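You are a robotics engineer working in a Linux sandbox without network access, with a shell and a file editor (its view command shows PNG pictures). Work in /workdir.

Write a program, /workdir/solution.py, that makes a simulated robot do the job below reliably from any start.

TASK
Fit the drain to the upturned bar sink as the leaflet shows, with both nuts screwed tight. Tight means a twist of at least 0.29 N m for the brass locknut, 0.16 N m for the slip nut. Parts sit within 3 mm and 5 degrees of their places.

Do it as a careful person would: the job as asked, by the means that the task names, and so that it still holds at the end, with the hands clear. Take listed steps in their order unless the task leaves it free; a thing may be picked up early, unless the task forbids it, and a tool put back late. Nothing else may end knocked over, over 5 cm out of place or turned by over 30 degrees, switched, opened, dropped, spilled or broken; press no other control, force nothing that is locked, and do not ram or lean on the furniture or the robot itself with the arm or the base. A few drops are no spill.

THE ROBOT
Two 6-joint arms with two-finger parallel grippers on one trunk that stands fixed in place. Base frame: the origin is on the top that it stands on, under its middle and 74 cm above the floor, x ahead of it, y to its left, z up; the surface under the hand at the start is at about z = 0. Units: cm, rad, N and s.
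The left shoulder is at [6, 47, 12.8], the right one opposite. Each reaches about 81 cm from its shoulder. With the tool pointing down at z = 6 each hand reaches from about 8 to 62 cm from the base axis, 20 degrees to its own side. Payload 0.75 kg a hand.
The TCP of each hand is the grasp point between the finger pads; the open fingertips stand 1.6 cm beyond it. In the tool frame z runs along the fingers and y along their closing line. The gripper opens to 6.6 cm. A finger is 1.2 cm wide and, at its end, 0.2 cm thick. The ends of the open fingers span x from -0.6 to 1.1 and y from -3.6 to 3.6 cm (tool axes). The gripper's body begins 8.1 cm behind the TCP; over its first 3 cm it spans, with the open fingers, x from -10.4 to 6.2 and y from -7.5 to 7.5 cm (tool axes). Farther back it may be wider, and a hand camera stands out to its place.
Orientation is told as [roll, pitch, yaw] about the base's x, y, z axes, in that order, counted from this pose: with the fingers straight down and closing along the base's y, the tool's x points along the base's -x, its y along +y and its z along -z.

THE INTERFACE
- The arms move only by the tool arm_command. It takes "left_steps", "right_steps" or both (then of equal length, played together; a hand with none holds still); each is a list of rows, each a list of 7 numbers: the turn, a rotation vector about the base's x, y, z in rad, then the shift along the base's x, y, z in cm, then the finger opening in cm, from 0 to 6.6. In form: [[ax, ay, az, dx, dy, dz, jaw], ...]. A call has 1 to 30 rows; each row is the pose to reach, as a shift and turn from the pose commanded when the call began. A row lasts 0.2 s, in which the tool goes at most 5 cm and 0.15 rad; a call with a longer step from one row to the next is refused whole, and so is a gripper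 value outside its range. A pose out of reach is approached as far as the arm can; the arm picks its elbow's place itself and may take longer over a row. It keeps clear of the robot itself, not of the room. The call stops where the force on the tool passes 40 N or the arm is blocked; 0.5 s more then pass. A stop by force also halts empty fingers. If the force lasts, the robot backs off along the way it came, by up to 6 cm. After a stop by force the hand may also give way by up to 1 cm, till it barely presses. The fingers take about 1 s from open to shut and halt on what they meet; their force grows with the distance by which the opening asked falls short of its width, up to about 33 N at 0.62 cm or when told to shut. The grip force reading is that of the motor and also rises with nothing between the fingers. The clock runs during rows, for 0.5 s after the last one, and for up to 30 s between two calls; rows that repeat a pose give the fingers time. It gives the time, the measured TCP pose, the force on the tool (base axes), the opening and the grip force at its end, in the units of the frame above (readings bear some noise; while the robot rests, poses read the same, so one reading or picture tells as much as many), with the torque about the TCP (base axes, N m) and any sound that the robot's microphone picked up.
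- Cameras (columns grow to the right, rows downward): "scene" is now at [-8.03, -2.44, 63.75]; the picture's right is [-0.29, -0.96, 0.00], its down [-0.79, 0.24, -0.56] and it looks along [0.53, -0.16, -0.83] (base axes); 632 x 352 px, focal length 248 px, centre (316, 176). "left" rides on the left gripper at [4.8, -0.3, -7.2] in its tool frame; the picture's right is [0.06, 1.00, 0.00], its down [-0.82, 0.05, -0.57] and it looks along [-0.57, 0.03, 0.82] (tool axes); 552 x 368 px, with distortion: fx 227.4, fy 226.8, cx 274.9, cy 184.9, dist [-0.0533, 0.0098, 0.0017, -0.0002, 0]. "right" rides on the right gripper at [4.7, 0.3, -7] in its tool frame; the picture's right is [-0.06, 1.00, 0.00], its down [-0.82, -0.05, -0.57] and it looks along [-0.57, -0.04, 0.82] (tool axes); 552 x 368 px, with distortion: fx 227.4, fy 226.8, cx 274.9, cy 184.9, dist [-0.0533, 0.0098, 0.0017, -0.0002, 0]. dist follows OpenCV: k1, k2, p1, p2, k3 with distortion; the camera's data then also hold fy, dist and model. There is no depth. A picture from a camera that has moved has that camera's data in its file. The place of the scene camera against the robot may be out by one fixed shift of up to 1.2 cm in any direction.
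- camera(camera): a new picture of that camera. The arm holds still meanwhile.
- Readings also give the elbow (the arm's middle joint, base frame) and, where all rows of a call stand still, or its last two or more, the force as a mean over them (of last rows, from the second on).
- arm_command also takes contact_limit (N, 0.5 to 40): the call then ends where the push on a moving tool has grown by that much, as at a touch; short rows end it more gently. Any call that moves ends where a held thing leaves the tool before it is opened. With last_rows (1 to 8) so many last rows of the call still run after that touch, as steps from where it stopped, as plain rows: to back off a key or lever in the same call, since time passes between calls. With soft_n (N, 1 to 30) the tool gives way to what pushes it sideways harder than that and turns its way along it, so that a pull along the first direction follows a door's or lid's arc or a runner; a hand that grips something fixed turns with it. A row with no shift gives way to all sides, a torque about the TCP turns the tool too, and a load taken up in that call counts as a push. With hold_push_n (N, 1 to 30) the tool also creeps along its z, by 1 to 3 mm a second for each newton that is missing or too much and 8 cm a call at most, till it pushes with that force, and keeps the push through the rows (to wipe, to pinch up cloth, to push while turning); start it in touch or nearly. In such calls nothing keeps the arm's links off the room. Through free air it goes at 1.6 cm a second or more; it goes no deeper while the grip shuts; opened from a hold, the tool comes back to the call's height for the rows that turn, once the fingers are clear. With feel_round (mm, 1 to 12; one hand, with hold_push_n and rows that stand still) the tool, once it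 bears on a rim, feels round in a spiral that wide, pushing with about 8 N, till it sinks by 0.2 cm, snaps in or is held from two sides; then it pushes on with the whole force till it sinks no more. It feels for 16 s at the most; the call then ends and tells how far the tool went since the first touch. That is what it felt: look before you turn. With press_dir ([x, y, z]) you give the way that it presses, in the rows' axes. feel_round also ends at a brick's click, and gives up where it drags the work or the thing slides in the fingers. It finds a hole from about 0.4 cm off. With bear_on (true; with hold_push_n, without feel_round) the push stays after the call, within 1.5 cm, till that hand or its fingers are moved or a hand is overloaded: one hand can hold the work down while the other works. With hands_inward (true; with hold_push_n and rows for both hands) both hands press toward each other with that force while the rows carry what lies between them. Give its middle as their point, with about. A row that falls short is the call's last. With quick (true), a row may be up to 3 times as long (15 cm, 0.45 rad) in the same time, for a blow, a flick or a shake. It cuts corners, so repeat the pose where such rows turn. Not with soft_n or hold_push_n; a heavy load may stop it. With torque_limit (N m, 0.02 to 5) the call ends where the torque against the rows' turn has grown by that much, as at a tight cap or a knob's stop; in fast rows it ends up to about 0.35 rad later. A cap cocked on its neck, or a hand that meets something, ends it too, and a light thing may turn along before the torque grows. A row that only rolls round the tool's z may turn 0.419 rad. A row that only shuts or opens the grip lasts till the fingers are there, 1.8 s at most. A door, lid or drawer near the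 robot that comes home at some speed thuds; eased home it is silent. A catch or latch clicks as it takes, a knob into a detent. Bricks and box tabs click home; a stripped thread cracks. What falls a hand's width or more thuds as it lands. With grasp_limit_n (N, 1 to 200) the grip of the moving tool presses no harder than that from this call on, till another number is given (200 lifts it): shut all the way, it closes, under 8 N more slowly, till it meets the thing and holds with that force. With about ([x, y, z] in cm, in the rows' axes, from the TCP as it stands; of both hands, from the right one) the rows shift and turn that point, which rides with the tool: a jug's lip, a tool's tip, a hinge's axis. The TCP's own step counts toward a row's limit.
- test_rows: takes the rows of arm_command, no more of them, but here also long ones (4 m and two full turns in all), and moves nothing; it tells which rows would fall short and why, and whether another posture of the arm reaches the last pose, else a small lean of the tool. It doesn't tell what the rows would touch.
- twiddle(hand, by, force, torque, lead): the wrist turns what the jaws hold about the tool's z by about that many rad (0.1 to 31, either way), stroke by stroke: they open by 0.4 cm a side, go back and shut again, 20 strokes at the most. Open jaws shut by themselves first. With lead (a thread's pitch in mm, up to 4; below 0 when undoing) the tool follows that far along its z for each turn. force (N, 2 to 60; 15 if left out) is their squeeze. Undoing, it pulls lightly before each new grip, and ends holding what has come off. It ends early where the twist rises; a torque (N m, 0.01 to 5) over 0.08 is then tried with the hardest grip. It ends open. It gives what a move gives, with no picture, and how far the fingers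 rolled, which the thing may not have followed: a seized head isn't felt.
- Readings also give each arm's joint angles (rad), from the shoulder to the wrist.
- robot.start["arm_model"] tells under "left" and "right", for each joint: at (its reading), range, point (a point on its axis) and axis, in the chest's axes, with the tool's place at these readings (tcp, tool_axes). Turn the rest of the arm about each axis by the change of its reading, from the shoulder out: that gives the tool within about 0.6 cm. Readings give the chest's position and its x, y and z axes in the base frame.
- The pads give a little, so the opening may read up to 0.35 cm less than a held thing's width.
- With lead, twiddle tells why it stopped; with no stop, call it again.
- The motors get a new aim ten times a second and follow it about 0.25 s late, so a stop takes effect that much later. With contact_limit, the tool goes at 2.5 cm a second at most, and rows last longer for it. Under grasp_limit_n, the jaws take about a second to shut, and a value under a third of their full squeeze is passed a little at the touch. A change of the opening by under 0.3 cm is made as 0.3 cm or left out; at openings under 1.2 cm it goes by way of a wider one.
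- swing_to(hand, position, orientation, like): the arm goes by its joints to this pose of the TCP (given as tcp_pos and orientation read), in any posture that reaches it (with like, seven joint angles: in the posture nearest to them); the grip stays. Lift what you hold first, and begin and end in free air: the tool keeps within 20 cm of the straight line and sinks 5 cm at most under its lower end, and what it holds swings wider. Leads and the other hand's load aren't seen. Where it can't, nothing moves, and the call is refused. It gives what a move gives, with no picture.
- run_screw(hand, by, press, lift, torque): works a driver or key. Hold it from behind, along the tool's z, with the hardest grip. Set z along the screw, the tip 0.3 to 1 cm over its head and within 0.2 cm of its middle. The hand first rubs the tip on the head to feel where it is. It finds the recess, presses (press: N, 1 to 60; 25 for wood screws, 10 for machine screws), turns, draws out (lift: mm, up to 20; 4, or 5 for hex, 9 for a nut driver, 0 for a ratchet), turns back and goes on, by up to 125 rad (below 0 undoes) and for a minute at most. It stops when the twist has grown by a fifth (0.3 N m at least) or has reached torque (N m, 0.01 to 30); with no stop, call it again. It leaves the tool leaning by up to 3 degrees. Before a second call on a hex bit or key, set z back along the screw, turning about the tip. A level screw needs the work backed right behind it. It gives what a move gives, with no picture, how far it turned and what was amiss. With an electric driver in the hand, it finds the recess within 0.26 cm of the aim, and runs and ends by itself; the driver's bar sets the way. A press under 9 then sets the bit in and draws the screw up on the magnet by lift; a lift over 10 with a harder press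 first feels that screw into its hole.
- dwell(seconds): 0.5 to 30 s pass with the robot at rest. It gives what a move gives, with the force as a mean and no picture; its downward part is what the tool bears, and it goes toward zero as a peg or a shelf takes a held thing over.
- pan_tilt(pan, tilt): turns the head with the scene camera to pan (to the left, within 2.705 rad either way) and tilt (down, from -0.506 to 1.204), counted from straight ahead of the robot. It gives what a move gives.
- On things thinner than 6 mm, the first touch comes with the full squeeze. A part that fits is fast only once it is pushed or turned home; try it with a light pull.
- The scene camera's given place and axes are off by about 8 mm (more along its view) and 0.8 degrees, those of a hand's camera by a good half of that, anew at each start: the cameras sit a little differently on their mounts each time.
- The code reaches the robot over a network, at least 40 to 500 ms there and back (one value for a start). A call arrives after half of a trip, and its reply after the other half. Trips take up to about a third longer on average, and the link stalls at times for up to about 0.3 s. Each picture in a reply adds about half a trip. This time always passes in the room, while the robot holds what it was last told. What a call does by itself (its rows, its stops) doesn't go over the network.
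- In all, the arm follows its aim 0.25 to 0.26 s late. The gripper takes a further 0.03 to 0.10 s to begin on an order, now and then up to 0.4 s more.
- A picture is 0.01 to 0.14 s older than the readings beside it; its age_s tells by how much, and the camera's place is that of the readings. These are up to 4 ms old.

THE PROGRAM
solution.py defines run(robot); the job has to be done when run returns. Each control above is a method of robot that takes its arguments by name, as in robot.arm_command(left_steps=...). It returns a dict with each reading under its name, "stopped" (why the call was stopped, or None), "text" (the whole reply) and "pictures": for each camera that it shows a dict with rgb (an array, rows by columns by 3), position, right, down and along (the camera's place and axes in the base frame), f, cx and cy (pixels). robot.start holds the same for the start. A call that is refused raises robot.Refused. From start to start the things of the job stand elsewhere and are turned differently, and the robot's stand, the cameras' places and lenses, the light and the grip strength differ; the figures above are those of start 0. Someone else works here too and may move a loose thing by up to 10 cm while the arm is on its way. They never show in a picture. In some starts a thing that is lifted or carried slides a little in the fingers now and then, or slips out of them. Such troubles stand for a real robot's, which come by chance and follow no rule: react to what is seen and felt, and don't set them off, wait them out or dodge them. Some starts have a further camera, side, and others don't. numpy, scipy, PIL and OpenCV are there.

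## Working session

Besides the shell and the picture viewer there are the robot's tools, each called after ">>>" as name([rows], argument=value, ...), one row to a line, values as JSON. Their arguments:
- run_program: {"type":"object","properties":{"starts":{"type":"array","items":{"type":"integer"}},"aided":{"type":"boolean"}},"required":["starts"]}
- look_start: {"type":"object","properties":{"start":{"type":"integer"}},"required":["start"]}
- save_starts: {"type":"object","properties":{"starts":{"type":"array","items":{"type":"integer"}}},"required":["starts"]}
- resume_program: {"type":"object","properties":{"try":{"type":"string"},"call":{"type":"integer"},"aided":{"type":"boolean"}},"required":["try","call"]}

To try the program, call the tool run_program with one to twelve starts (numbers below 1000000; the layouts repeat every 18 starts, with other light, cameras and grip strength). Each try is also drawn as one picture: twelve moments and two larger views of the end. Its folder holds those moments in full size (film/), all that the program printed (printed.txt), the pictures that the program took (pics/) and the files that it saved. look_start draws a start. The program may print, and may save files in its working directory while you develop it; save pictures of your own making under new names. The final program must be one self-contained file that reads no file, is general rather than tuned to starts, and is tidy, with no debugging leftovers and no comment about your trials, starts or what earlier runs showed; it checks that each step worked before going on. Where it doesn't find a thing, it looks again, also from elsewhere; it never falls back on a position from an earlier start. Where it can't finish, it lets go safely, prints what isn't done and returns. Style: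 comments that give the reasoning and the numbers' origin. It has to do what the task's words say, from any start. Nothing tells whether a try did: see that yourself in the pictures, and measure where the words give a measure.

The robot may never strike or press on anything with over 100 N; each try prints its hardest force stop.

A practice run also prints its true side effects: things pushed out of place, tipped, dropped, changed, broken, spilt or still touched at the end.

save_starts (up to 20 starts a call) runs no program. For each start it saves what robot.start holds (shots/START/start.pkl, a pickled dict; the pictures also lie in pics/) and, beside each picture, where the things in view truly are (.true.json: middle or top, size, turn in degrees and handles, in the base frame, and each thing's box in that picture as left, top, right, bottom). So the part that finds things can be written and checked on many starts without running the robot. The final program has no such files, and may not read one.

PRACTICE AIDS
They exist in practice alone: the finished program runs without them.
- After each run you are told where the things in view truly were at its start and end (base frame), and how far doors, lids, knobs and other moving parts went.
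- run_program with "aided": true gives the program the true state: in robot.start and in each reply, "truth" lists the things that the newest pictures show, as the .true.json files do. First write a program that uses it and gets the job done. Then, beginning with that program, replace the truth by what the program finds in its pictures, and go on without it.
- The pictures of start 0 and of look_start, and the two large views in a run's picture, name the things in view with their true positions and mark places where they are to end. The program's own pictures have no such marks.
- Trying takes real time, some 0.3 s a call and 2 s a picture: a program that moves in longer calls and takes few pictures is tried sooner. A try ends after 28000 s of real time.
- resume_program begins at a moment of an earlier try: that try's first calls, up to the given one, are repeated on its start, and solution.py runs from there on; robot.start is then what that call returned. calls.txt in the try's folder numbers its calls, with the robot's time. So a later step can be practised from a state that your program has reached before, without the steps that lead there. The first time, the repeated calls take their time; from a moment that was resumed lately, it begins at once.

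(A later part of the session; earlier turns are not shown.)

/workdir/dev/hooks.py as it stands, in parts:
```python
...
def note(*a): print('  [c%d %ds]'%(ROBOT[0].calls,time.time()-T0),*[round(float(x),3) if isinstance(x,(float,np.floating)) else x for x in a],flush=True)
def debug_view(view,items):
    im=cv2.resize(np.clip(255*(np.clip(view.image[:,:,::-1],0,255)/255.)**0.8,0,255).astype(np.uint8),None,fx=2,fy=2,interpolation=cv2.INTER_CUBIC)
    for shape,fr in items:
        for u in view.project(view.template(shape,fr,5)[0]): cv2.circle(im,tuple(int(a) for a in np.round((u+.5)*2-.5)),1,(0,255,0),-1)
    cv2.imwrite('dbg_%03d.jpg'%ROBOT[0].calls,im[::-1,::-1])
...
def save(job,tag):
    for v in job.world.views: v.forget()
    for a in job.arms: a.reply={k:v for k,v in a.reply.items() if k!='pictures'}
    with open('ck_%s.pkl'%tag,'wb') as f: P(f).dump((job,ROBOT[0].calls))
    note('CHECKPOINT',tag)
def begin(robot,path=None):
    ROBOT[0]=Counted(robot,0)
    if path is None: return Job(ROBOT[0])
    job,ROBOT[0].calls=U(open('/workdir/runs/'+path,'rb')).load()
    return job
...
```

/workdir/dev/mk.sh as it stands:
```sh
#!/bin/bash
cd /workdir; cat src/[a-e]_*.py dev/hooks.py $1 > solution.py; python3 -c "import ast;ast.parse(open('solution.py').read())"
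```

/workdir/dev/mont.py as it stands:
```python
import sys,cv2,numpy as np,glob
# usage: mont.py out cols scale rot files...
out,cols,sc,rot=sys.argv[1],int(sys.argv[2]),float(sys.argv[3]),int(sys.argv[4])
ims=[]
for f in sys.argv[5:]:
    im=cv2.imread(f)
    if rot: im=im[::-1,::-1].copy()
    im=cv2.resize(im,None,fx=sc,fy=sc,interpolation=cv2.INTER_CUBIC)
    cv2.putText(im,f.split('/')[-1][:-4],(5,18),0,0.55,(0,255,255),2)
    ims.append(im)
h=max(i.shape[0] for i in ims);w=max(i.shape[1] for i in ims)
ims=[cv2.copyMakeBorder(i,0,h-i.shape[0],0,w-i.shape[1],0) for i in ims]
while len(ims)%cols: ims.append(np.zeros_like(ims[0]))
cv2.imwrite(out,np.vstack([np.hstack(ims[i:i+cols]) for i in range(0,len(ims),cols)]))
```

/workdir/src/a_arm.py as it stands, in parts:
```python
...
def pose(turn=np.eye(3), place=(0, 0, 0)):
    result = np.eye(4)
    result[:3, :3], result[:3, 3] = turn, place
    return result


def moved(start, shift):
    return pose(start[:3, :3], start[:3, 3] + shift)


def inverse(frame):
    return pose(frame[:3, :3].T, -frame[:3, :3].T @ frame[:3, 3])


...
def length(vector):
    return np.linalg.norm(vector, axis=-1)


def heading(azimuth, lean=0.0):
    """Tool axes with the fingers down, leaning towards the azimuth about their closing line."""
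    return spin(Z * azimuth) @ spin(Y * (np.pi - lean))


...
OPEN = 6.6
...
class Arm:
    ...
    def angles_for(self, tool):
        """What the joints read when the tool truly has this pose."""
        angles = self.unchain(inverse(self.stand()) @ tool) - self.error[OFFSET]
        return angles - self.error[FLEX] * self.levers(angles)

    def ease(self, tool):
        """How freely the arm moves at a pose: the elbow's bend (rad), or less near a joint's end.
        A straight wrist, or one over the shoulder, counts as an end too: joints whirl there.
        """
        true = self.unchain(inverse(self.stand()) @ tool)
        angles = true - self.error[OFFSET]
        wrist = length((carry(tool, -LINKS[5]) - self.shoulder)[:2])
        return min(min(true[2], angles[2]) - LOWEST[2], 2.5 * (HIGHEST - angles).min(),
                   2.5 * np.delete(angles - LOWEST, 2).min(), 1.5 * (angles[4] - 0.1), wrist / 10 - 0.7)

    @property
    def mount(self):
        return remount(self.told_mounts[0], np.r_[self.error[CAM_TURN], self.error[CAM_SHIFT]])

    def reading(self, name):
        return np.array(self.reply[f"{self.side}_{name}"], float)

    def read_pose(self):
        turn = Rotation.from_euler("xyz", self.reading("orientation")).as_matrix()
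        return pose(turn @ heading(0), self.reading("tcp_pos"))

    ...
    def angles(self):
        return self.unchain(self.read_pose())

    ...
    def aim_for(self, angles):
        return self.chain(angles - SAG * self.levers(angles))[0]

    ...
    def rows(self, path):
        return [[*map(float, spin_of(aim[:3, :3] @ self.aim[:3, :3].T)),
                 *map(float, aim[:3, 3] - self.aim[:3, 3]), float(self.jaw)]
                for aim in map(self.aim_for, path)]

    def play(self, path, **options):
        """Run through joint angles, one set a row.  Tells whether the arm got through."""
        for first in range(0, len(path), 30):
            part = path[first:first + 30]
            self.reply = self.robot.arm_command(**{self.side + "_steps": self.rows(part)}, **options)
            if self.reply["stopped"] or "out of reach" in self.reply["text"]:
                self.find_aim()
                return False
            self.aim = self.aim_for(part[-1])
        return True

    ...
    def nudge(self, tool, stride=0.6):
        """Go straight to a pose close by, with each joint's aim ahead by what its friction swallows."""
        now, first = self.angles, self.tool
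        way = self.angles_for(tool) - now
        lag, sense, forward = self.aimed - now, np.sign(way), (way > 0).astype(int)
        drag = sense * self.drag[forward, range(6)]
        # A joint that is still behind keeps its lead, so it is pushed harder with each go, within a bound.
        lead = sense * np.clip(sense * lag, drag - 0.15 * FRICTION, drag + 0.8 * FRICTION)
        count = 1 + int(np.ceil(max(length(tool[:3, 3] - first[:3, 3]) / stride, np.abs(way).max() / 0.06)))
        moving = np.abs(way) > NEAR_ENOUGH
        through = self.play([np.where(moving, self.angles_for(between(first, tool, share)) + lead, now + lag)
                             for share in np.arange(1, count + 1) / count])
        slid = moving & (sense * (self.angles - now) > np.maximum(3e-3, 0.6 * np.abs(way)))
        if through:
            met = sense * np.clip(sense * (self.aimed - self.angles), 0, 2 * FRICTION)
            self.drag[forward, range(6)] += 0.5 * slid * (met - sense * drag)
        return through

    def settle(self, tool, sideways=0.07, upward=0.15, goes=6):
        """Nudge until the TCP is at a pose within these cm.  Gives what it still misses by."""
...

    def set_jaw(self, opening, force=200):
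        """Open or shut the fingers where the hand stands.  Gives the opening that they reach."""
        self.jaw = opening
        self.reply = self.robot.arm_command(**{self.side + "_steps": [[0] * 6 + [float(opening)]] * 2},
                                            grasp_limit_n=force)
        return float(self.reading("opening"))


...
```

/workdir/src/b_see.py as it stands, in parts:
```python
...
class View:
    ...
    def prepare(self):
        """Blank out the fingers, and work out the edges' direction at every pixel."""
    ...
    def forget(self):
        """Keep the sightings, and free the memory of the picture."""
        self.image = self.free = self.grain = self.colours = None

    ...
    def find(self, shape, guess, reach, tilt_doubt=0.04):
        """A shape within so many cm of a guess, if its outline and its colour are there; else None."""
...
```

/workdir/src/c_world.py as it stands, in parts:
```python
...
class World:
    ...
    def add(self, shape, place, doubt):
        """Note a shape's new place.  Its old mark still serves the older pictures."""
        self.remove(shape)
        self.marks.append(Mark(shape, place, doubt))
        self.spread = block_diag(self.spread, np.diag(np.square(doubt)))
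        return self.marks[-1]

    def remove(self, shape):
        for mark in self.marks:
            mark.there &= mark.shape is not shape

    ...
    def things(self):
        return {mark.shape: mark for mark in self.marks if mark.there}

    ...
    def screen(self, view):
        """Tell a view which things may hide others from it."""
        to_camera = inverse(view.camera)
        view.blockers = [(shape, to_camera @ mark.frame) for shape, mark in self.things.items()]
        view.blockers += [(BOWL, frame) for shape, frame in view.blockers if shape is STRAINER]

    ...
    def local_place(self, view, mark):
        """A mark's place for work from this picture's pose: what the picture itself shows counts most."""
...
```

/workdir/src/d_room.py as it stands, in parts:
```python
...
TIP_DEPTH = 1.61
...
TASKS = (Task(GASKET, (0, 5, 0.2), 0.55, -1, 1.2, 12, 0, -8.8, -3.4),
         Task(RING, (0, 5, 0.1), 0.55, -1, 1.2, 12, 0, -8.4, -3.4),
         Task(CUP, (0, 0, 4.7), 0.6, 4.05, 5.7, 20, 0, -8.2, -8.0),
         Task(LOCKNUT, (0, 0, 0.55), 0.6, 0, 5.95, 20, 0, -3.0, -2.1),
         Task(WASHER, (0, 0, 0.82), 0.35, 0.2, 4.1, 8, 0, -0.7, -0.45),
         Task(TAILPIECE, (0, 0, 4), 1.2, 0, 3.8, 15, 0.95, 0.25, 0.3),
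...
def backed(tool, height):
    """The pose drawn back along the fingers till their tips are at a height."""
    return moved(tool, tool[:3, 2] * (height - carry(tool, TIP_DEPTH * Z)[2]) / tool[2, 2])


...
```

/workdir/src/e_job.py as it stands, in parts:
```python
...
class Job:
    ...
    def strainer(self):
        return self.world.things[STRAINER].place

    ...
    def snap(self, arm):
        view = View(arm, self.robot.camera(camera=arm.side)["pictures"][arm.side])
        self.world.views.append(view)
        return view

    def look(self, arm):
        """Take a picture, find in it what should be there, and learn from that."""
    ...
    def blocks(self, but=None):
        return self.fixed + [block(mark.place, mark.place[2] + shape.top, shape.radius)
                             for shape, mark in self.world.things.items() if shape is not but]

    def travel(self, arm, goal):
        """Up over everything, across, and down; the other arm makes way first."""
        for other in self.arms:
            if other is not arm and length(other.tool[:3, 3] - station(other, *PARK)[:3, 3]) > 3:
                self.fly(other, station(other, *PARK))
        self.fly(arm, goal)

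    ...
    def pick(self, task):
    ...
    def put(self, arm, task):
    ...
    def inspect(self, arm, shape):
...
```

```bash
cd /workdir && python3 - <<'E'
p='src/a_arm.py'; s=open(p).read()
s=s.replace("np.abs(way).max() / 0.06)))","np.abs(way).max() / 0.1)))")
s=s.replace('''    def set_jaw(self''','''    def centred(self, tool):
        """The angles to aim at so that friction leaves the arm nearest to a pose, whichever way it comes."""
        return self.angles_for(tool) + self.drag.mean(0)

    def set_jaw(self''')
open(p,'w').write(s)
p='src/e_job.py'; s=open(p).read()
s+='''
    # ------------------------------------------------------------ screwing

    def screw(self, task, tight):
        """Run a nut down its thread stroke by stroke, and tighten it."""
        shape, mark = task.shape, self.world.things[task.shape]
        axis, lean, sweep = mark.place.copy(), 0.0, 1.5

        def astride(roll, lean, lift=0.0):
            turn = heading(np.arctan2(*(axis - arm.shoulder)[1::-1]) - roll, lean)
            return pose(turn, axis + Z * (0.35 + lift) - turn[:, 2] * TIP_DEPTH)

        def turn(first, last, step, **options):
            rolls = np.linspace(first, last, int(np.ceil(abs(last - first) / step)) + 1)[1:]
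            through = arm.play([arm.centred(astride(roll, lean)) for roll in rolls], **options)
            note("turn", first, last, arm.reading("wrist_torque"), arm.reading("contact_force"), arm.tool[:3, 3] - astride(last, lean)[:3, 3], arm.reading("opening"))
            return through
        arm = min(self.arms, key=lambda each: length(each.shoulder - axis) + 0.02 * length(each.tool[:3, 3] - axis))
        while lean < 0.6 and arm.ease(astride(sweep, lean)) < 0.24:
            lean, sweep = lean + 0.05, 1.0
        note("screw", arm.side, lean, arm.ease(astride(sweep, lean)))
        clear = max(each[2] for each in self.blocks() if each[2] < 60) + 2.5
        arm.jaw = OPEN
        self.travel(arm, backed(astride(0, 0.5, 1.6), clear))
        axis = self.world.local_place(self.look(arm), mark)
        for tool in (astride(0, 0.5, 1.6), astride(0, max(lean, 0.15), 1.4), astride(0, lean)):
            arm.nudge(tool)
            note("in", arm.settle(tool, goes=3))
        self.world.remove(shape)
        roll, fast = 0.0, 0.14 if lean else 0.4
        seat = self.strainer[2] + task.seat
        for stroke in range(40):
            turn(roll, -sweep, fast)
            roll = -sweep
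            view = self.snap(arm)
            view.prepare()
            self.world.screen(view)
            sighting = view.find(shape, inverse(view.camera) @ pose(place=axis), 0.3)
            debug_view(view, [(shape, sighting.frame)] if sighting else [])
            view.forget()
            if sighting:
                frame = view.camera @ sighting.frame
                axis[2] = frame[2, 3]
                note("nut", frame[:3, 3] - self.strainer, frame[:2, 2], sighting.quality, sighting.share)
            arm.set_jaw(0, 12)
            free = np.clip((axis[2] - seat - 0.09) / PITCH * 2 * np.pi, 0, 2 * sweep)
            if free > 0.5:
                turn(roll, roll + free, fast)
                roll += free
            if roll < sweep - 0.2:
                arm.set_jaw(0, 25)
                if not turn(roll, sweep, 0.06, torque_limit=0.2):
                    break
                roll = sweep
            axis[2] -= 2 * sweep * PITCH / (2 * np.pi)
            arm.set_jaw(OPEN)
        for k in range(12):
            arm.play([arm.aimed + np.r_[0, 0, 0, 0, 0, 0.02]])
            note("tight", arm.reading("wrist_torque"), arm.angles[5], arm.tool[:3, 3] - self.strainer, arm.reading("opening"), set(arm.reply) - set(self.robot.start), arm.reply["text"][-150:].replace("\\n", " | "))
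            if arm.reading("wrist_torque")[2] > tight:
                break
        arm.set_jaw(OPEN)
        self.world.add(shape, axis, (0.1, 0.1, 0.2))
        here = arm.tool
        arm.nudge(moved(here, Z * 1.3) if arm.ease(moved(here, Z * 1.3)) > 0.15 else here)
        arm.nudge(astride(0, max(lean, 0.15), 1.6))
        arm.nudge(astride(0, 0.5, 1.8))
        arm.nudge(backed(astride(0, 0.5, 1.6), clear), stride=1.0)
        self.inspect(arm, shape)


PITCH = 0.18
'''
open(p,'w').write(s)
E
cat > dev/r2.py <<'E'
def run(robot):
    job=begin(robot,'010_start6/ck_4.pkl'); robot=job.robot
    job.screw(TASKS[3],0.5); save(job,'4s')
    for k,task in list(enumerate(TASKS))[4:]:
        arm=job.pick(task); save(job,'%dheld'%k); job.put(arm,task); save(job,'%d'%(k+1))
    job.screw(TASKS[6],0.33); save(job,'7s')
E
dev/mk.sh dev/r2.py
```

```text
(no output)
```

>>> resume_program(try="010_start6", call=173, aided=true)

```text
start 6: the program crashed; ended at 341 s after 11 calls; force stops 0; side effects: none; picture: runs/013_start6/film.png
truly, at the start (base frame, cm): rubber gasket middle [22.0, 27.5, 1.8], turned -90.0 degrees; friction ring middle [37.0, 27.5, 1.7], turned -90.0 degrees; pressure cup middle [50.2, -13.3, 2.6], turned -147.0 degrees; sealing washer middle [17.3, -23.2, 0.8], turned 18.0 degrees; flanged tailpiece middle [41.2, -39.1, 4.0], turned -134.0 degrees; brass locknut middle [8.4, -31.2, 0.6], turned -169.0 degrees; slip nut middle [32.4, 40.9, 0.8], turned -170.0 degrees; drain leaflet middle [55.8, 27.9, 13.3], turned -86.0 degrees
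truly, at the end (base frame, cm): friction ring middle [27.6, 0.0, 11.7], turned -12.0 degrees; pressure cup middle [27.5, 0.0, 14.4], turned -143.0 degrees; sealing washer middle [17.3, -23.2, 0.8], turned 18.0 degrees; flanged tailpiece middle [41.2, -39.1, 4.0], turned -134.0 degrees; brass locknut middle [27.5, 0.0, 18.3], turned -64.0 degrees; slip nut middle [32.4, 40.9, 0.8], turned -170.0 degrees; drain leaflet middle [55.8, 27.9, 13.3], turned -86.0 degrees
  [c173 0s] screw right 0.0 0.572
  [c176 7s] in [ 0.054 -0.016 -0.128]
  [c180 14s] in [ 0.032  0.068 -0.076]
  [c183 17s] in [ 0.032 -0.041  0.088]
Traceback (most recent call last):
  File "solution.py", line 1359, in run
    job.screw(TASKS[3],0.5); save(job,'4s')
    ~~~~~~~~~^^^^^^^^^^^^^^
  File "solution.py", line 1273, in screw
    turn(roll, -sweep, fast)
    ~~~~^^^^^^^^^^^^^^^^^^^^
  File "solution.py", line 1255, in turn
    through = arm.play([arm.centred(astride(roll, lean)) for roll in rolls], **options)
  File "solution.py", line 191, in play
    self.reply = self.robot.arm_command(**{self.side + "_steps": self.rows(part)}, **options)
                 ~~~~~~~~~~~~~~~~~~~~~~^^^^^^^^^^^^^^^^^^^^^^^^^^^^^^^^^^^^^^^^^^^^^^^^^^^^^^
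  File "solution.py", line 1331, in g
    s.calls+=1; reply=f(**k); s.seen(reply)
                      ~^^^^^
Refused: row 1 steps farther than a row can; nothing moved
```

```bash
cd /workdir && cat runs/013_start6/printed.txt | cut -c1-230; python3 dev/mont.py tmp/m.png 6 0.29 0 runs/013_start6/dbg_*.jpg
```

```text
  [c173 0s] screw right 0.0 0.572
  [c176 7s] in [ 0.054 -0.016 -0.128]
  [c180 14s] in [ 0.032  0.068 -0.076]
  [c183 17s] in [ 0.032 -0.041  0.088]
Traceback (most recent call last):
  File "solution.py", line 1359, in run
    job.screw(TASKS[3],0.5); save(job,'4s')
    ~~~~~~~~~^^^^^^^^^^^^^^
  File "solution.py", line 1273, in screw
    turn(roll, -sweep, fast)
    ~~~~^^^^^^^^^^^^^^^^^^^^
  File "solution.py", line 1255, in turn
    through = arm.play([arm.centred(astride(roll, lean)) for roll in rolls], **options)
  File "solution.py", line 191, in play
    self.reply = self.robot.arm_command(**{self.side + "_steps": self.rows(part)}, **options)
                 ~~~~~~~~~~~~~~~~~~~~~~^^^^^^^^^^^^^^^^^^^^^^^^^^^^^^^^^^^^^^^^^^^^^^^^^^^^^^
  File "solution.py", line 1331, in g
    s.calls+=1; reply=f(**k); s.seen(reply)
                      ~^^^^^
Refused: row 1 steps farther than a row can; nothing moved[ WARN:0@0.013] global loadsave.cpp:275 findDecoder imread_('runs/013_start6/dbg_*.jpg'): can't open/read file: check file path/integrity
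Traceback (most recent call last):
  File "/workdir/dev/mont.py", line 8, in <module>
    im=cv2.resize(im,None,fx=sc,fy=sc,interpolation=cv2.INTER_CUBIC)
cv2.error: OpenCV(4.12.0) /io/opencv/modules/imgproc/src/resize.cpp:4208: error: (-215:Assertion failed) !ssize.empty() in function 'resize'
```

View /workdir/tmp/m.png

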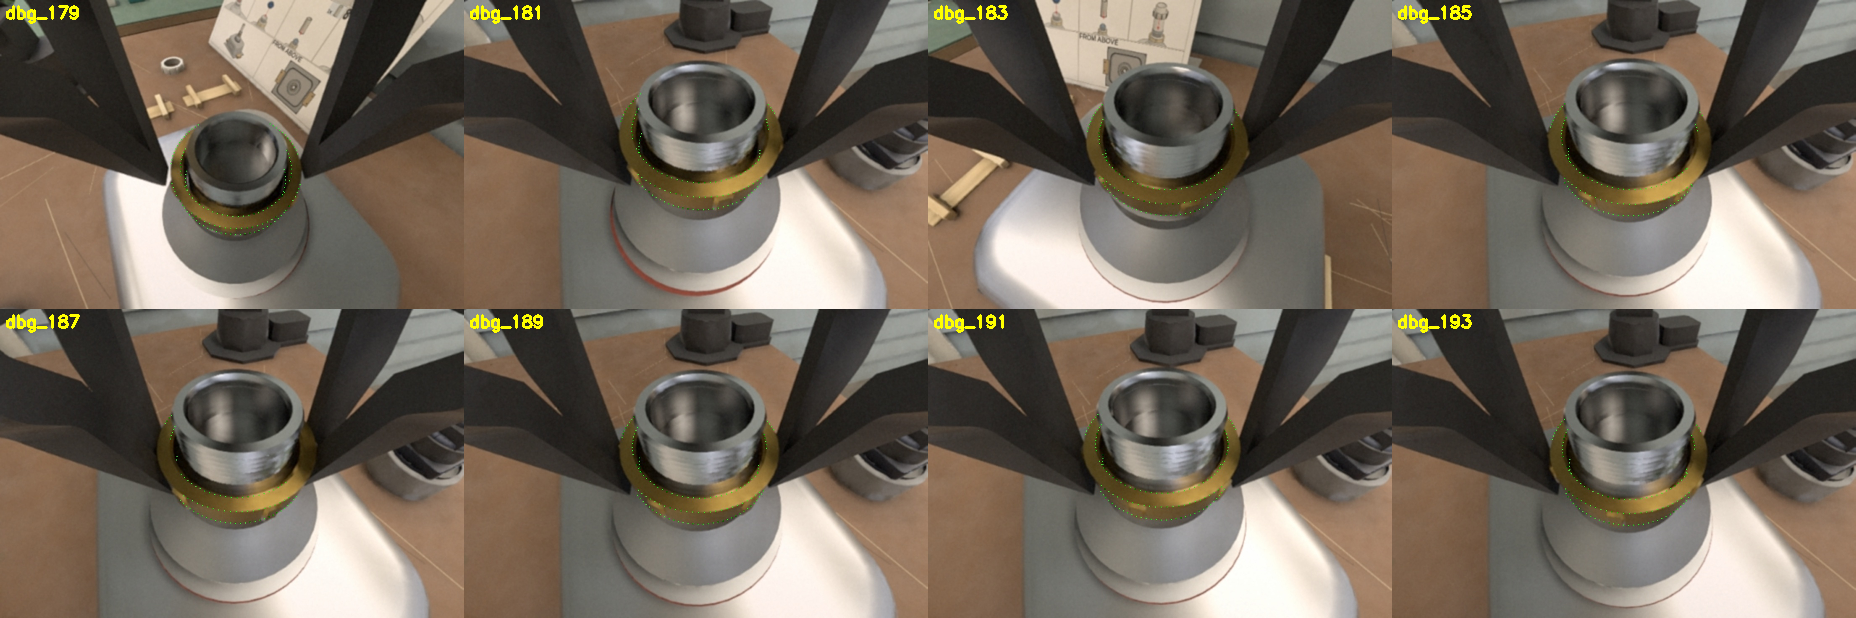

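```bash
cd /workdir && python3 - <<'E'
p='src/a_arm.py'; s=open(p).read()
a=s.index('    def play(self'); b=s.index('    @property\n    def aimed')
s=s[:a]+'''    def play(self, path, finer=True, **options):
        """Run through joint angles, one set a row.  Tells whether the arm got through."""
        for first in range(0, len(path), 30):
            part = path[first:first + 30]
            try:
                self.reply = self.robot.arm_command(**{self.side + "_steps": self.rows(part)}, **options)
            except self.robot.Refused:
                if not finer:
                    raise
                rest = [self.aimed, *path[first:]]
                return self.play([a + (b - a) * k / 3 for a, b in zip(rest, rest[1:]) for k in (1, 2, 3)], False, **options)
            if self.reply["stopped"] or "out of reach" in self.reply["text"]:
                # The robot then takes the pose that it has reached for its command.
                self.aim = self.read_pose()
                return False
            self.aim = self.aim_for(part[-1])
        return True

'''+s[b:]
open(p,'w').write(s)
p='src/e_job.py'; s=open(p).read()
s=s.replace("int(np.ceil(abs(last - first) / step)) + 1)[1:]\n            through","int(np.ceil(abs(last - first) / step)) + 1)\n            through")
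open(p,'w').write(s)
E
dev/mk.sh dev/r2.py
```

```text
(no output)
```

>>> resume_program(try="010_start6", call=173, aided=true)

```text
start 6: the program crashed; ended at 746 s after 253 calls; force stops 0; side effects: drain nut is still touched; picture: runs/014_start6/film.png
truly, at the start (base frame, cm): rubber gasket middle [22.0, 27.5, 1.8], turned -90.0 degrees; friction ring middle [37.0, 27.5, 1.7], turned -90.0 degrees; pressure cup middle [50.2, -13.3, 2.6], turned -147.0 degrees; sealing washer middle [17.3, -23.2, 0.8], turned 18.0 degrees; flanged tailpiece middle [41.2, -39.1, 4.0], turned -134.0 degrees; brass locknut middle [8.4, -31.2, 0.6], turned -169.0 degrees; slip nut middle [32.4, 40.9, 0.8], turned -170.0 degrees; drain leaflet middle [55.8, 27.9, 13.3], turned -86.0 degrees
truly, at the end (base frame, cm): friction ring middle [27.6, 0.0, 11.7], turned -12.0 degrees; pressure cup middle [27.5, 0.0, 14.4], turned -143.0 degrees; flanged tailpiece middle [27.5, 0.0, 24.3], turned -135.0 degrees; brass locknut middle [27.5, 0.0, 17.5], turned -63.0 degrees; slip nut middle [27.5, 0.0, 20.1], turned 116.0 degrees; drain leaflet middle [55.8, 27.9, 13.3], turned -86.0 degrees
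[-1.0, 1.1, 0.1] | left_wrist_torque: [0.03, -0.02, 0.73] | left_opening: 5.3 | left_grasp_force: 13.7 | left_joint angles: [1.112, 0.688, 0.0, 0.574, 0.005, 1.93, 0.229] | left_elbow: [16.5, 25.79, 32.21] | 
  [c423 624s] turn -1.5 0.713 [ 0.03 -0.02  0.73] [-1.   1.1  0.1] [ 0.145 -0.221 -0.073] 5.3
Traceback (most recent call last):
  File "solution.py", line 192, in play
    self.reply = self.robot.arm_command(**{self.side + "_steps": self.rows(part)}, **options)
                 ~~~~~~~~~~~~~~~~~~~~~~^^^^^^^^^^^^^^^^^^^^^^^^^^^^^^^^^^^^^^^^^^^^^^^^^^^^^^
  File "solution.py", line 1338, in g
    s.calls+=1; reply=f(**k); s.seen(reply)
                      ~^^^^^
Refused: row 1 steps farther than a row can; nothing moved

During handling of the above exception, another exception occurred:

Traceback (most recent call last):
  File "solution.py", line 1369, in run
    job.screw(TASKS[6],0.33); save(job,'7s')
    ~~~~~~~~~^^^^^^^^^^^^^^^
  File "solution.py", line 1299, in screw
    if not turn(roll, sweep, 0.06, torque_limit=0.2):
           ~~~~^^^^^^^^^^^^^^^^^^^^^^^^^^^^^^^^^^^^^
  File "solution.py", line 1262, in turn
    through = arm.play([arm.centred(astride(roll, lean)) for roll in rolls], **options)
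  File "solution.py", line 197, in play
    return self.play([a + (b - a) * k / 3 for a, b in zip(rest, rest[1:]) for k in (1, 2, 3)], False, **options)
           ~~~~~~~~~^^^^^^^^^^^^^^^^^^^^^^^^^^^^^^^^^^^^^^^^^^^^^^^^^^^^^^^^^^^^^^^^^^^^^^^^^^^^^^^^^^^^^^^^^^^^
  File "solution.py", line 192, in play
    self.reply = self.robot.arm_command(**{self.side + "_steps": self.rows(part)}, **options)
                 ~~~~~~~~~~~~~~~~~~~~~~^^^^^^^^^^^^^^^^^^^^^^^^^^^^^^^^^^^^^^^^^^^^^^^^^^^^^^
  File "solution.py", line 1338, in g
    s.calls+=1; reply=f(**k); s.seen(reply)
                      ~^^^^^
Refused: row 1 steps farther than a row can; nothing moved
```

```bash
cd /workdir && cat runs/014_start6/printed.txt | cut -c1-200; python3 dev/mont.py tmp/m.png 6 0.29 0 runs/014_start6/dbg_*.jpg
```

```text
  [c173 1s] screw right 0.0 0.572
  [c179 13s] in [-0.124  0.058 -0.022]
  [c183 20s] in [-0.005  0.     0.034]
  [c185 23s] in [-0.045  0.01   0.039]
  [c186 26s] turn 0.0 -1.5 [-0.05  0.05 -0.04] [1.8 4.8 1.8] [ 0.115  0.079 -0.023] 6.59
  [c187 29s] nut [-0.013  0.032 -2.31 ] [ 0.01  -0.011] 0.805 0.585
  [c189 36s] turn -1.5 1.5 [-0.11 -0.02  0.1 ] [1.5 2.4 0.9] [-0.115  0.039 -0.065] 6.04
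  [c191 40s] turn 1.5 -1.5 [ 0.05  0.   -0.03] [-0.2 -0.4 -1.8] [ 0.097  0.005 -0.195] 6.55
  [c192 42s] nut [-0.018  0.009 -2.362] [ 0.006 -0.008] 0.801 0.557
  [c194 48s] turn -1.5 1.5 [-0.02  0.    0.06] [-0.6  0.7  0.2] [-0.153  0.037 -0.116] 6.04
  [c196 52s] turn 1.5 -1.5 [ 0.02  0.   -0.04] [ 0.   0.7 -0.5] [ 0.048  0.066 -0.145] 6.55
  [c197 54s] nut [-0.009  0.011 -2.452] [ 0.003 -0.008] 0.725 0.541
  [c199 62s] turn -1.5 1.5 [ 0.2  -0.03  0.06] [-1.3 -1.4 -0.3] [-0.121  0.035 -0.163] 5.81
  [c201 68s] turn 1.5 -1.5 [ 0.05  0.   -0.03] [2.5 3.7 1.4] [ 0.108  0.103 -0.169] 6.59
  [c202 69s] nut [-0.014  0.011 -2.559] [0.003 0.   ] 0.788 0.522
  [c204 76s] turn -1.5 1.5 [0.05 0.04 0.07] [-0.2 -0.7  0.7] [-0.15   0.014 -0.175] 5.85
  [c206 81s] turn 1.5 -1.5 [ 0.03 -0.08 -0.01] [ 0.2 -0.7 -1.1] [ 0.109  0.013 -0.056] 6.55
  [c207 83s] nut [ 0.018  0.022 -2.628] [ 0.004 -0.006] 0.846 0.514
  [c209 92s] turn -1.5 1.5 [ 0.08 -0.04  0.08] [-1.3 -3.4  0.1] [-0.11   0.013 -0.203] 5.81
  [c211 97s] turn 1.5 -1.5 [ 0.    0.01 -0.02] [2.  5.2 1.4] [ 0.121  0.109 -0.33 ] 6.59
  [c212 99s] nut [-0.004  0.021 -2.697] [0.001 0.003] 0.854 0.498
  [c214 108s] turn -1.5 1.5 [0.01 0.02 0.06] [-0.6  0.1  0.4] [-0.149 -0.029 -0.205] 5.89
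  [c216 113s] turn 1.5 -1.5 [ 0.02 -0.06  0.01] [-0.6 -1.  -0.3] [ 0.091  0.071 -0.07 ] 6.55
  [c217 115s] nut [-0.012  0.026 -2.806] [ 0.01  -0.012] 0.823 0.5
  [c219 124s] turn -1.5 1.5 [-0.16  0.06  0.06] [-0.1  3.5  3.2] [-0.137  0.012 -0.047] 6.04
  [c221 129s] turn 1.5 -1.5 [ 0.05  0.   -0.01] [2.9 4.4 1.9] [ 0.003  0.081 -0.006] 6.59
  [c222 130s] nut [-0.011  0.033 -2.871] [ 0.003 -0.022] 0.792 0.489
  [c224 137s] turn -1.5 -0.124 [-0.05 -0.01  0.07] [-0.3 -1.3 -0.5] [-0.067 -0.039 -0.051] 6.04
  [c226 151s] turn -0.124 1.5 [-0.05  0.1   0.11] [1.5 3.4 3.7] [-0.068 -0.021 -0.09 ] 6.04
  [c228 155s] turn 1.5 -1.5 [ 0.03 -0.01 -0.03] [0.9 1.1 0.6] [0.111 0.009 0.024] 6.59
  [c229 157s] nut [-0.012  0.028 -2.96 ] [ 0.003 -0.012] 0.732 0.487
  [c232 180s] STOPPED arm_command stopped in row 26 (right hand): the torque grew by the amount asked; the commanded pose is now the measured one t: 436.3 | left_tcp_pos: [24.01, 45.38, 32.66] | left_
  [c232 180s] turn -1.5 1.5 [-0.06  0.02 -0.34] [1.  3.2 1.9] [-0.027  0.03  -0.019] 5.73
  [c233 182s] tight [-0.13  0.17 -0.13] -0.135 [-0.002  0.044 -1.016] 5.73 {"right joints allow a turn about the tool's z of"} of: [3.142, -2.793] | chest position: [0.01, -0.02, 12.8] | chest axes: [
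  [c234 184s] tight [0.1 0.  0.3] -0.125 [-0.012  0.034 -1.018] 5.73 {"right joints allow a turn about the tool's z of"} of: [3.142, -2.793] | chest position: [0.01, -0.02, 12.8] | chest axes: [[1.0, 
  [c235 186s] tight [0.16 0.03 0.07] -0.1 [-0.012  0.034 -1.017] 5.73 {"right joints allow a turn about the tool's z of"} of: [3.142, -2.967] | chest position: [0.01, -0.02, 12.8] | chest axes: [[1.0,
  [c236 189s] tight [0.11 0.39 0.09] -0.079 [-0.003  0.043 -1.019] 5.73 {"right joints allow a turn about the tool's z of"} of: [3.142, -2.967] | chest position: [0.01, -0.02, 12.8] | chest axes: [[1.
  [c237 192s] tight [0.1  0.42 0.1 ] -0.058 [-0.002  0.044 -1.018] 5.73 {"right joints allow a turn about the tool's z of"} of: [2.967, -2.967] | chest position: [0.01, -0.02, 12.8] | chest axes: [[1.
  [c238 195s] tight [0.11 0.41 0.09] -0.036 [-0.002  0.044 -1.015] 5.73 {"right joints allow a turn about the tool's z of"} of: [2.967, -2.967] | chest position: [0.01, -0.02, 12.8] | chest axes: [[1.
  [c239 198s] tight [0.09 0.41 0.12] -0.013 [-0.002  0.044 -1.018] 5.73 {"right joints allow a turn about the tool's z of"} of: [2.967, -2.967] | chest position: [0.01, -0.02, 12.8] | chest axes: [[1.
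  [c240 200s] tight [0.13 0.31 0.09] 0.001 [-0.002  0.044 -1.017] 5.73 {"right joints allow a turn about the tool's z of"} of: [2.967, -2.967] | chest position: [0.01, -0.02, 12.8] | chest axes: [[1.0
  [c241 202s] tight [0.13 0.39 0.11] 0.025 [-0.002  0.044 -1.016] 5.73 {"right joints allow a turn about the tool's z of"} of: [2.967, -2.967] | chest position: [0.01, -0.02, 12.8] | chest axes: [[1.0
  [c242 203s] tight [0.2  0.32 0.1 ] 0.042 [-0.002  0.034 -1.015] 5.73 {"right joints allow a turn about the tool's z of"} of: [2.967, -2.967] | chest position: [0.01, -0.02, 12.8] | chest axes: [[1.0
  [c243 205s] tight [0.1  0.19 0.45] 0.056 [-0.002  0.034 -1.014] 5.73 {"right joints allow a turn about the tool's z of"} of: [2.967, -3.142] | chest position: [0.01, -0.02, 12.8] | chest axes: [[1.0
  [c244 207s] tight [0.07 0.32 0.12] 0.087 [-0.001  0.035 -1.02 ] 5.73 {"right joints allow a turn about the tool's z of"} of: [2.967, -3.142] | chest position: [0.01, -0.02, 12.8] | chest axes: [[1.0
  [c251 219s] seat locknut [ 0.029  0.05  -3.027] [ 0.002 -0.002] 0.871
  [c251 219s] CHECKPOINT 4s
  [c268 250s] grip sealing washer [ 0.219 -0.353  0.28 ] 3.94 5.3
  [c270 255s] held [ 0.124 -0.022  0.294  0.015 -0.001] 0.923 [0.009 0.01  0.042 0.009 0.009]
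  [c270 255s] CHECKPOINT 4held
  [c272 266s] held [ 0.    -0.002  0.02  -0.002 -0.003] 0.932 [0.009 0.01  0.041 0.009 0.009]
  [c272 266s] axis [27.738 -0.386 20.029] [27.752 -0.405 19.974] True
  [c280 285s] over [-0.059 -0.015 -0.046]
  [c281 287s] down 0.075 [0.096 0.039 0.103] [2.9 6.  1.9]
  [c282 289s] down -0.45 [0.103 0.002 0.147] [2.3 5.7 2.1]
  [c287 297s] seat sealing washer [-0.026  0.035 -0.672] [ 0.001 -0.002] 0.888
  [c287 297s] CHECKPOINT 5
  [c304 324s] grip tailpiece [0.05  0.323 0.182] 3.71 12.3
  [c306 331s] held [ 0.358 -0.002  0.099  0.002  0.008] 0.624 [0.01  0.009 0.039 0.007 0.008]
  [c306 331s] CHECKPOINT 5held
  [c308 346s] held [ 0.038 -0.003 -0.007 -0.001  0.006] 0.734 [0.009 0.009 0.037 0.007 0.008]
  [c308 346s] axis [27.761 -0.372 19.236] [27.737 -0.371 19.254] True
  [c316 366s] over [-0.015  0.277  0.63 ]
  [c318 370s] down 0.925 [-0.028  0.06   0.039] [2.9 5.2 2.3]
  [c320 375s] down 0.3 [ 0.08  -0.082 -0.069] [-2.  -4.5 -0.3]
  [c325 388s] seat tailpiece [ 0.133 -0.031  0.33 ] [-0.002 -0.004] 0.911
  [c325 388s] CHECKPOINT 6
  [c339 417s] grip slip nut [ 0.056 -0.072 -0.027] 5.54 12.7
  [c341 421s] held [ 0.102 -0.006 -0.012  0.     0.004] 0.817 [0.009 0.009 0.029 0.006 0.006]
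  [c341 421s] CHECKPOINT 6held
  [c343 433s] held [ 0.008  0.001  0.002 -0.     0.001] 0.858 [0.009 0.009 0.029 0.006 0.006]
  [c343 433s] axis [27.814 -0.416 20.279] [27.85  -0.408 20.255] True
  [c350 450s] over [-0.008  0.011  0.005]
  [c354 457s] down 8.055 [-0.007  0.077 -0.045] [-0.7  3.  -2.1]
  [c358 465s] down 7.259 [-0.086  0.005  0.224] [ 0.2 -0.6 -1.8]
  [c359 468s] down 6.464 [-0.06  -0.059  0.109] [ 2.8 -5.3  2.1]
  [c360 473s] down 5.668 [-0.051 -0.063 -0.064] [ 3.5 -6.2  2.8]
  [c363 483s] down 4.873 [-0.039  0.061 -0.128] [-0.1  0.8 -2.2]
  [c365 489s] down 4.077 [ 0.052 -0.08  -0.017] [ 2.7 -4.5  1.8]
  [c366 491s] down 3.282 [ 0.059 -0.102  0.054] [ 1.9 -5.3  1.9]
  [c367 494s] down 2.486 [ 0.003 -0.032  0.147] [ 2.6 -3.4  1.3]
  [c370 503s] down 1.691 [-0.007  0.014  0.183] [-2.5  3.8 -1.9]
  [c372 508s] down 0.895 [0.109 0.009 0.009] [ 0.4 -0.8  1.9]
  [c373 510s] down 0.1 [-0.071 -0.045 -0.139] [ 0.5 -0.2  6.2]
  [c378 518s] seat slip nut [-0.011 -0.005 -0.059] [ 0.003 -0.005] 0.863
  [c378 519s] CHECKPOINT 7
  [c378 519s] screw left 0.0 0.282
  [c384 530s] in [0.071 0.004 0.013]
  [c388 535s] in [ 0.088  0.026 -0.101]
  [c389 536s] in [-0.031  0.007  0.112]
  [c390 539s] turn 0.0 -1.5 [ 0.05  0.02 -0.02] [-0.3  0.   1.3] [-0.024  0.01   0.338] 6.59
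  [c391 541s] nut [ 0.029 -0.031 -0.064] [-0.004  0.007] 0.815 0.493
  [c393 547s] turn -1.5 1.5 [0.17 0.07 0.11] [ 0.1 -2.4  4.1] [-0.114 -0.022  0.097] 5.54
  [c395 553s] turn 1.5 -1.5 [ 0.04  0.05 -0.05] [-1.2  2.4 -1.1] [-0.134  0.07   0.43 ] 6.59
  [c396 554s] nut [ 0.009 -0.033 -0.175] [-0.001  0.003] 0.866 0.494
  [c398 562s] turn -1.5 1.5 [0.11 0.09 0.08] [ 0.8 -1.5 -0.3] [ 0.001 -0.017  0.309] 5.26
  [c400 566s] turn 1.5 -1.5 [ 0.06 -0.01 -0.03] [-0.5  1.6 -0.8] [-0.04   0.056  0.317] 6.55
  [c401 567s] nut [-0.002 -0.044 -0.26 ] [0.    0.005] 0.888 0.489
  [c403 574s] turn -1.5 1.5 [0.16 0.05 0.1 ] [ 0.7 -2.3  2.7] [-0.131 -0.016  0.214] 5.19
  [c405 578s] turn 1.5 -1.5 [-0.02 -0.05 -0.03] [-1.9  4.2 -1.7] [-0.12   0.077  0.357] 6.55
  [c406 579s] nut [ 0.025 -0.033 -0.393] [-0.001  0.007] 0.856 0.484
  [c408 587s] turn -1.5 1.5 [0.16 0.1  0.08] [ 1.7 -1.9  7.2] [-0.116  0.092  0.214] 5.26
  [c410 590s] turn 1.5 -1.5 [ 0.01 -0.03 -0.01] [-3.1  5.  -2.5] [-0.09   0.046  0.403] 6.55
  [c411 592s] nut [-0.    -0.029 -0.48 ] [-0.001  0.002] 0.886 0.484
  [c413 599s] turn -1.5 1.5 [0.03 0.   0.06] [-1.8  0.5 -0.8] [-0.067 -0.019  0.158] 5.5
  [c415 603s] turn 1.5 -1.5 [-0.02 -0.04 -0.01] [-0.7  1.1  0.3] [-0.038 -0.037  0.226] 6.59
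  [c416 604s] nut [ 0.028 -0.02  -0.608] [-0.006  0.006] 0.864 0.482
  [c418 610s] turn -1.5 1.5 [0.21 0.15 0.09] [ 0.7 -2.   2. ] [-0.066  0.001  0.159] 5.54
  [c420 614s] turn 1.5 -1.5 [0.04 0.01 0.  ] [-1.1  3.  -0.5] [-0.017  0.024  0.389] 6.59
  [c421 616s] nut [-0.002 -0.035 -0.697] [-0.002  0.003] 0.886 0.482
  [c423 624s] STOPPED arm_command stopped in row 7 (left hand): the arm was blocked; the commanded pose is now the measured one t: 744.1 | left_tcp_pos: [28.55, 1.04, 21.4] | left_orientation: [0.005,
  [c423 624s] turn -1.5 0.713 [ 0.03 -0.02  0.73] [-1.   1.1  0.1] [ 0.145 -0.221 -0.073] 5.3
Traceback (most recent call last):
  File "solution.py", line 192, in play
    self.reply = self.robot.arm_command(**{self.side + "_steps": self.rows(part)}, **options)
                 ~~~~~~~~~~~~~~~~~~~~~~^^^^^^^^^^^^^^^^^^^^^^^^^^^^^^^^^^^^^^^^^^^^^^^^^^^^^^
  File "solution.py", line 1338, in g
    s.calls+=1; reply=f(**k); s.seen(reply)
                      ~^^^^^
Refused: row 1 steps farther than a row can; nothing moved

During handling of the above exception, another exception occurred:

Traceback (most recent call last):
  File "solution.py", line 1369, in run
    job.screw(TASKS[6],0.33); save(job,'7s')
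    ~~~~~~~~~^^^^^^^^^^^^^^^
  File "solution.py", line 1299, in screw
    if not turn(roll, sweep, 0.06, torque_limit=0.2):
           ~~~~^^^^^^^^^^^^^^^^^^^^^^^^^^^^^^^^^^^^^
  File "solution.py", line 1262, in turn
    through = arm.play([arm.centred(astride(roll, lean)) for roll in rolls], **options)
  File "solution.py", line 197, in play
    return self.play([a + (b - a) * k / 3 for a, b in zip(rest, rest[1:]) for k in (1, 2, 3)], False, **options)
           ~~~~~~~~~^^^^^^^^^^^^^^^^^^^^^^^^^^^^^^^^^^^^^^^^^^^^^^^^^^^^^^^^^^^^^^^^^^^^^^^^^^^^^^^^^^^^^^^^^^^^
  File "solution.py", line 192, in play
    self.reply = self.robot.arm_command(**{self.side + "_steps": self.rows(part)}, **options)
                 ~~~~~~~~~~~~~~~~~~~~~~^^^^^^^^^^^^^^^^^^^^^^^^^^^^^^^^^^^^^^^^^^^^^^^^^^^^^^
  File "solution.py", line 1338, in g
    s.calls+=1; reply=f(**k); s.seen(reply)
                      ~^^^^^
Refused: row 1 steps farther than a row can; nothing moved
```

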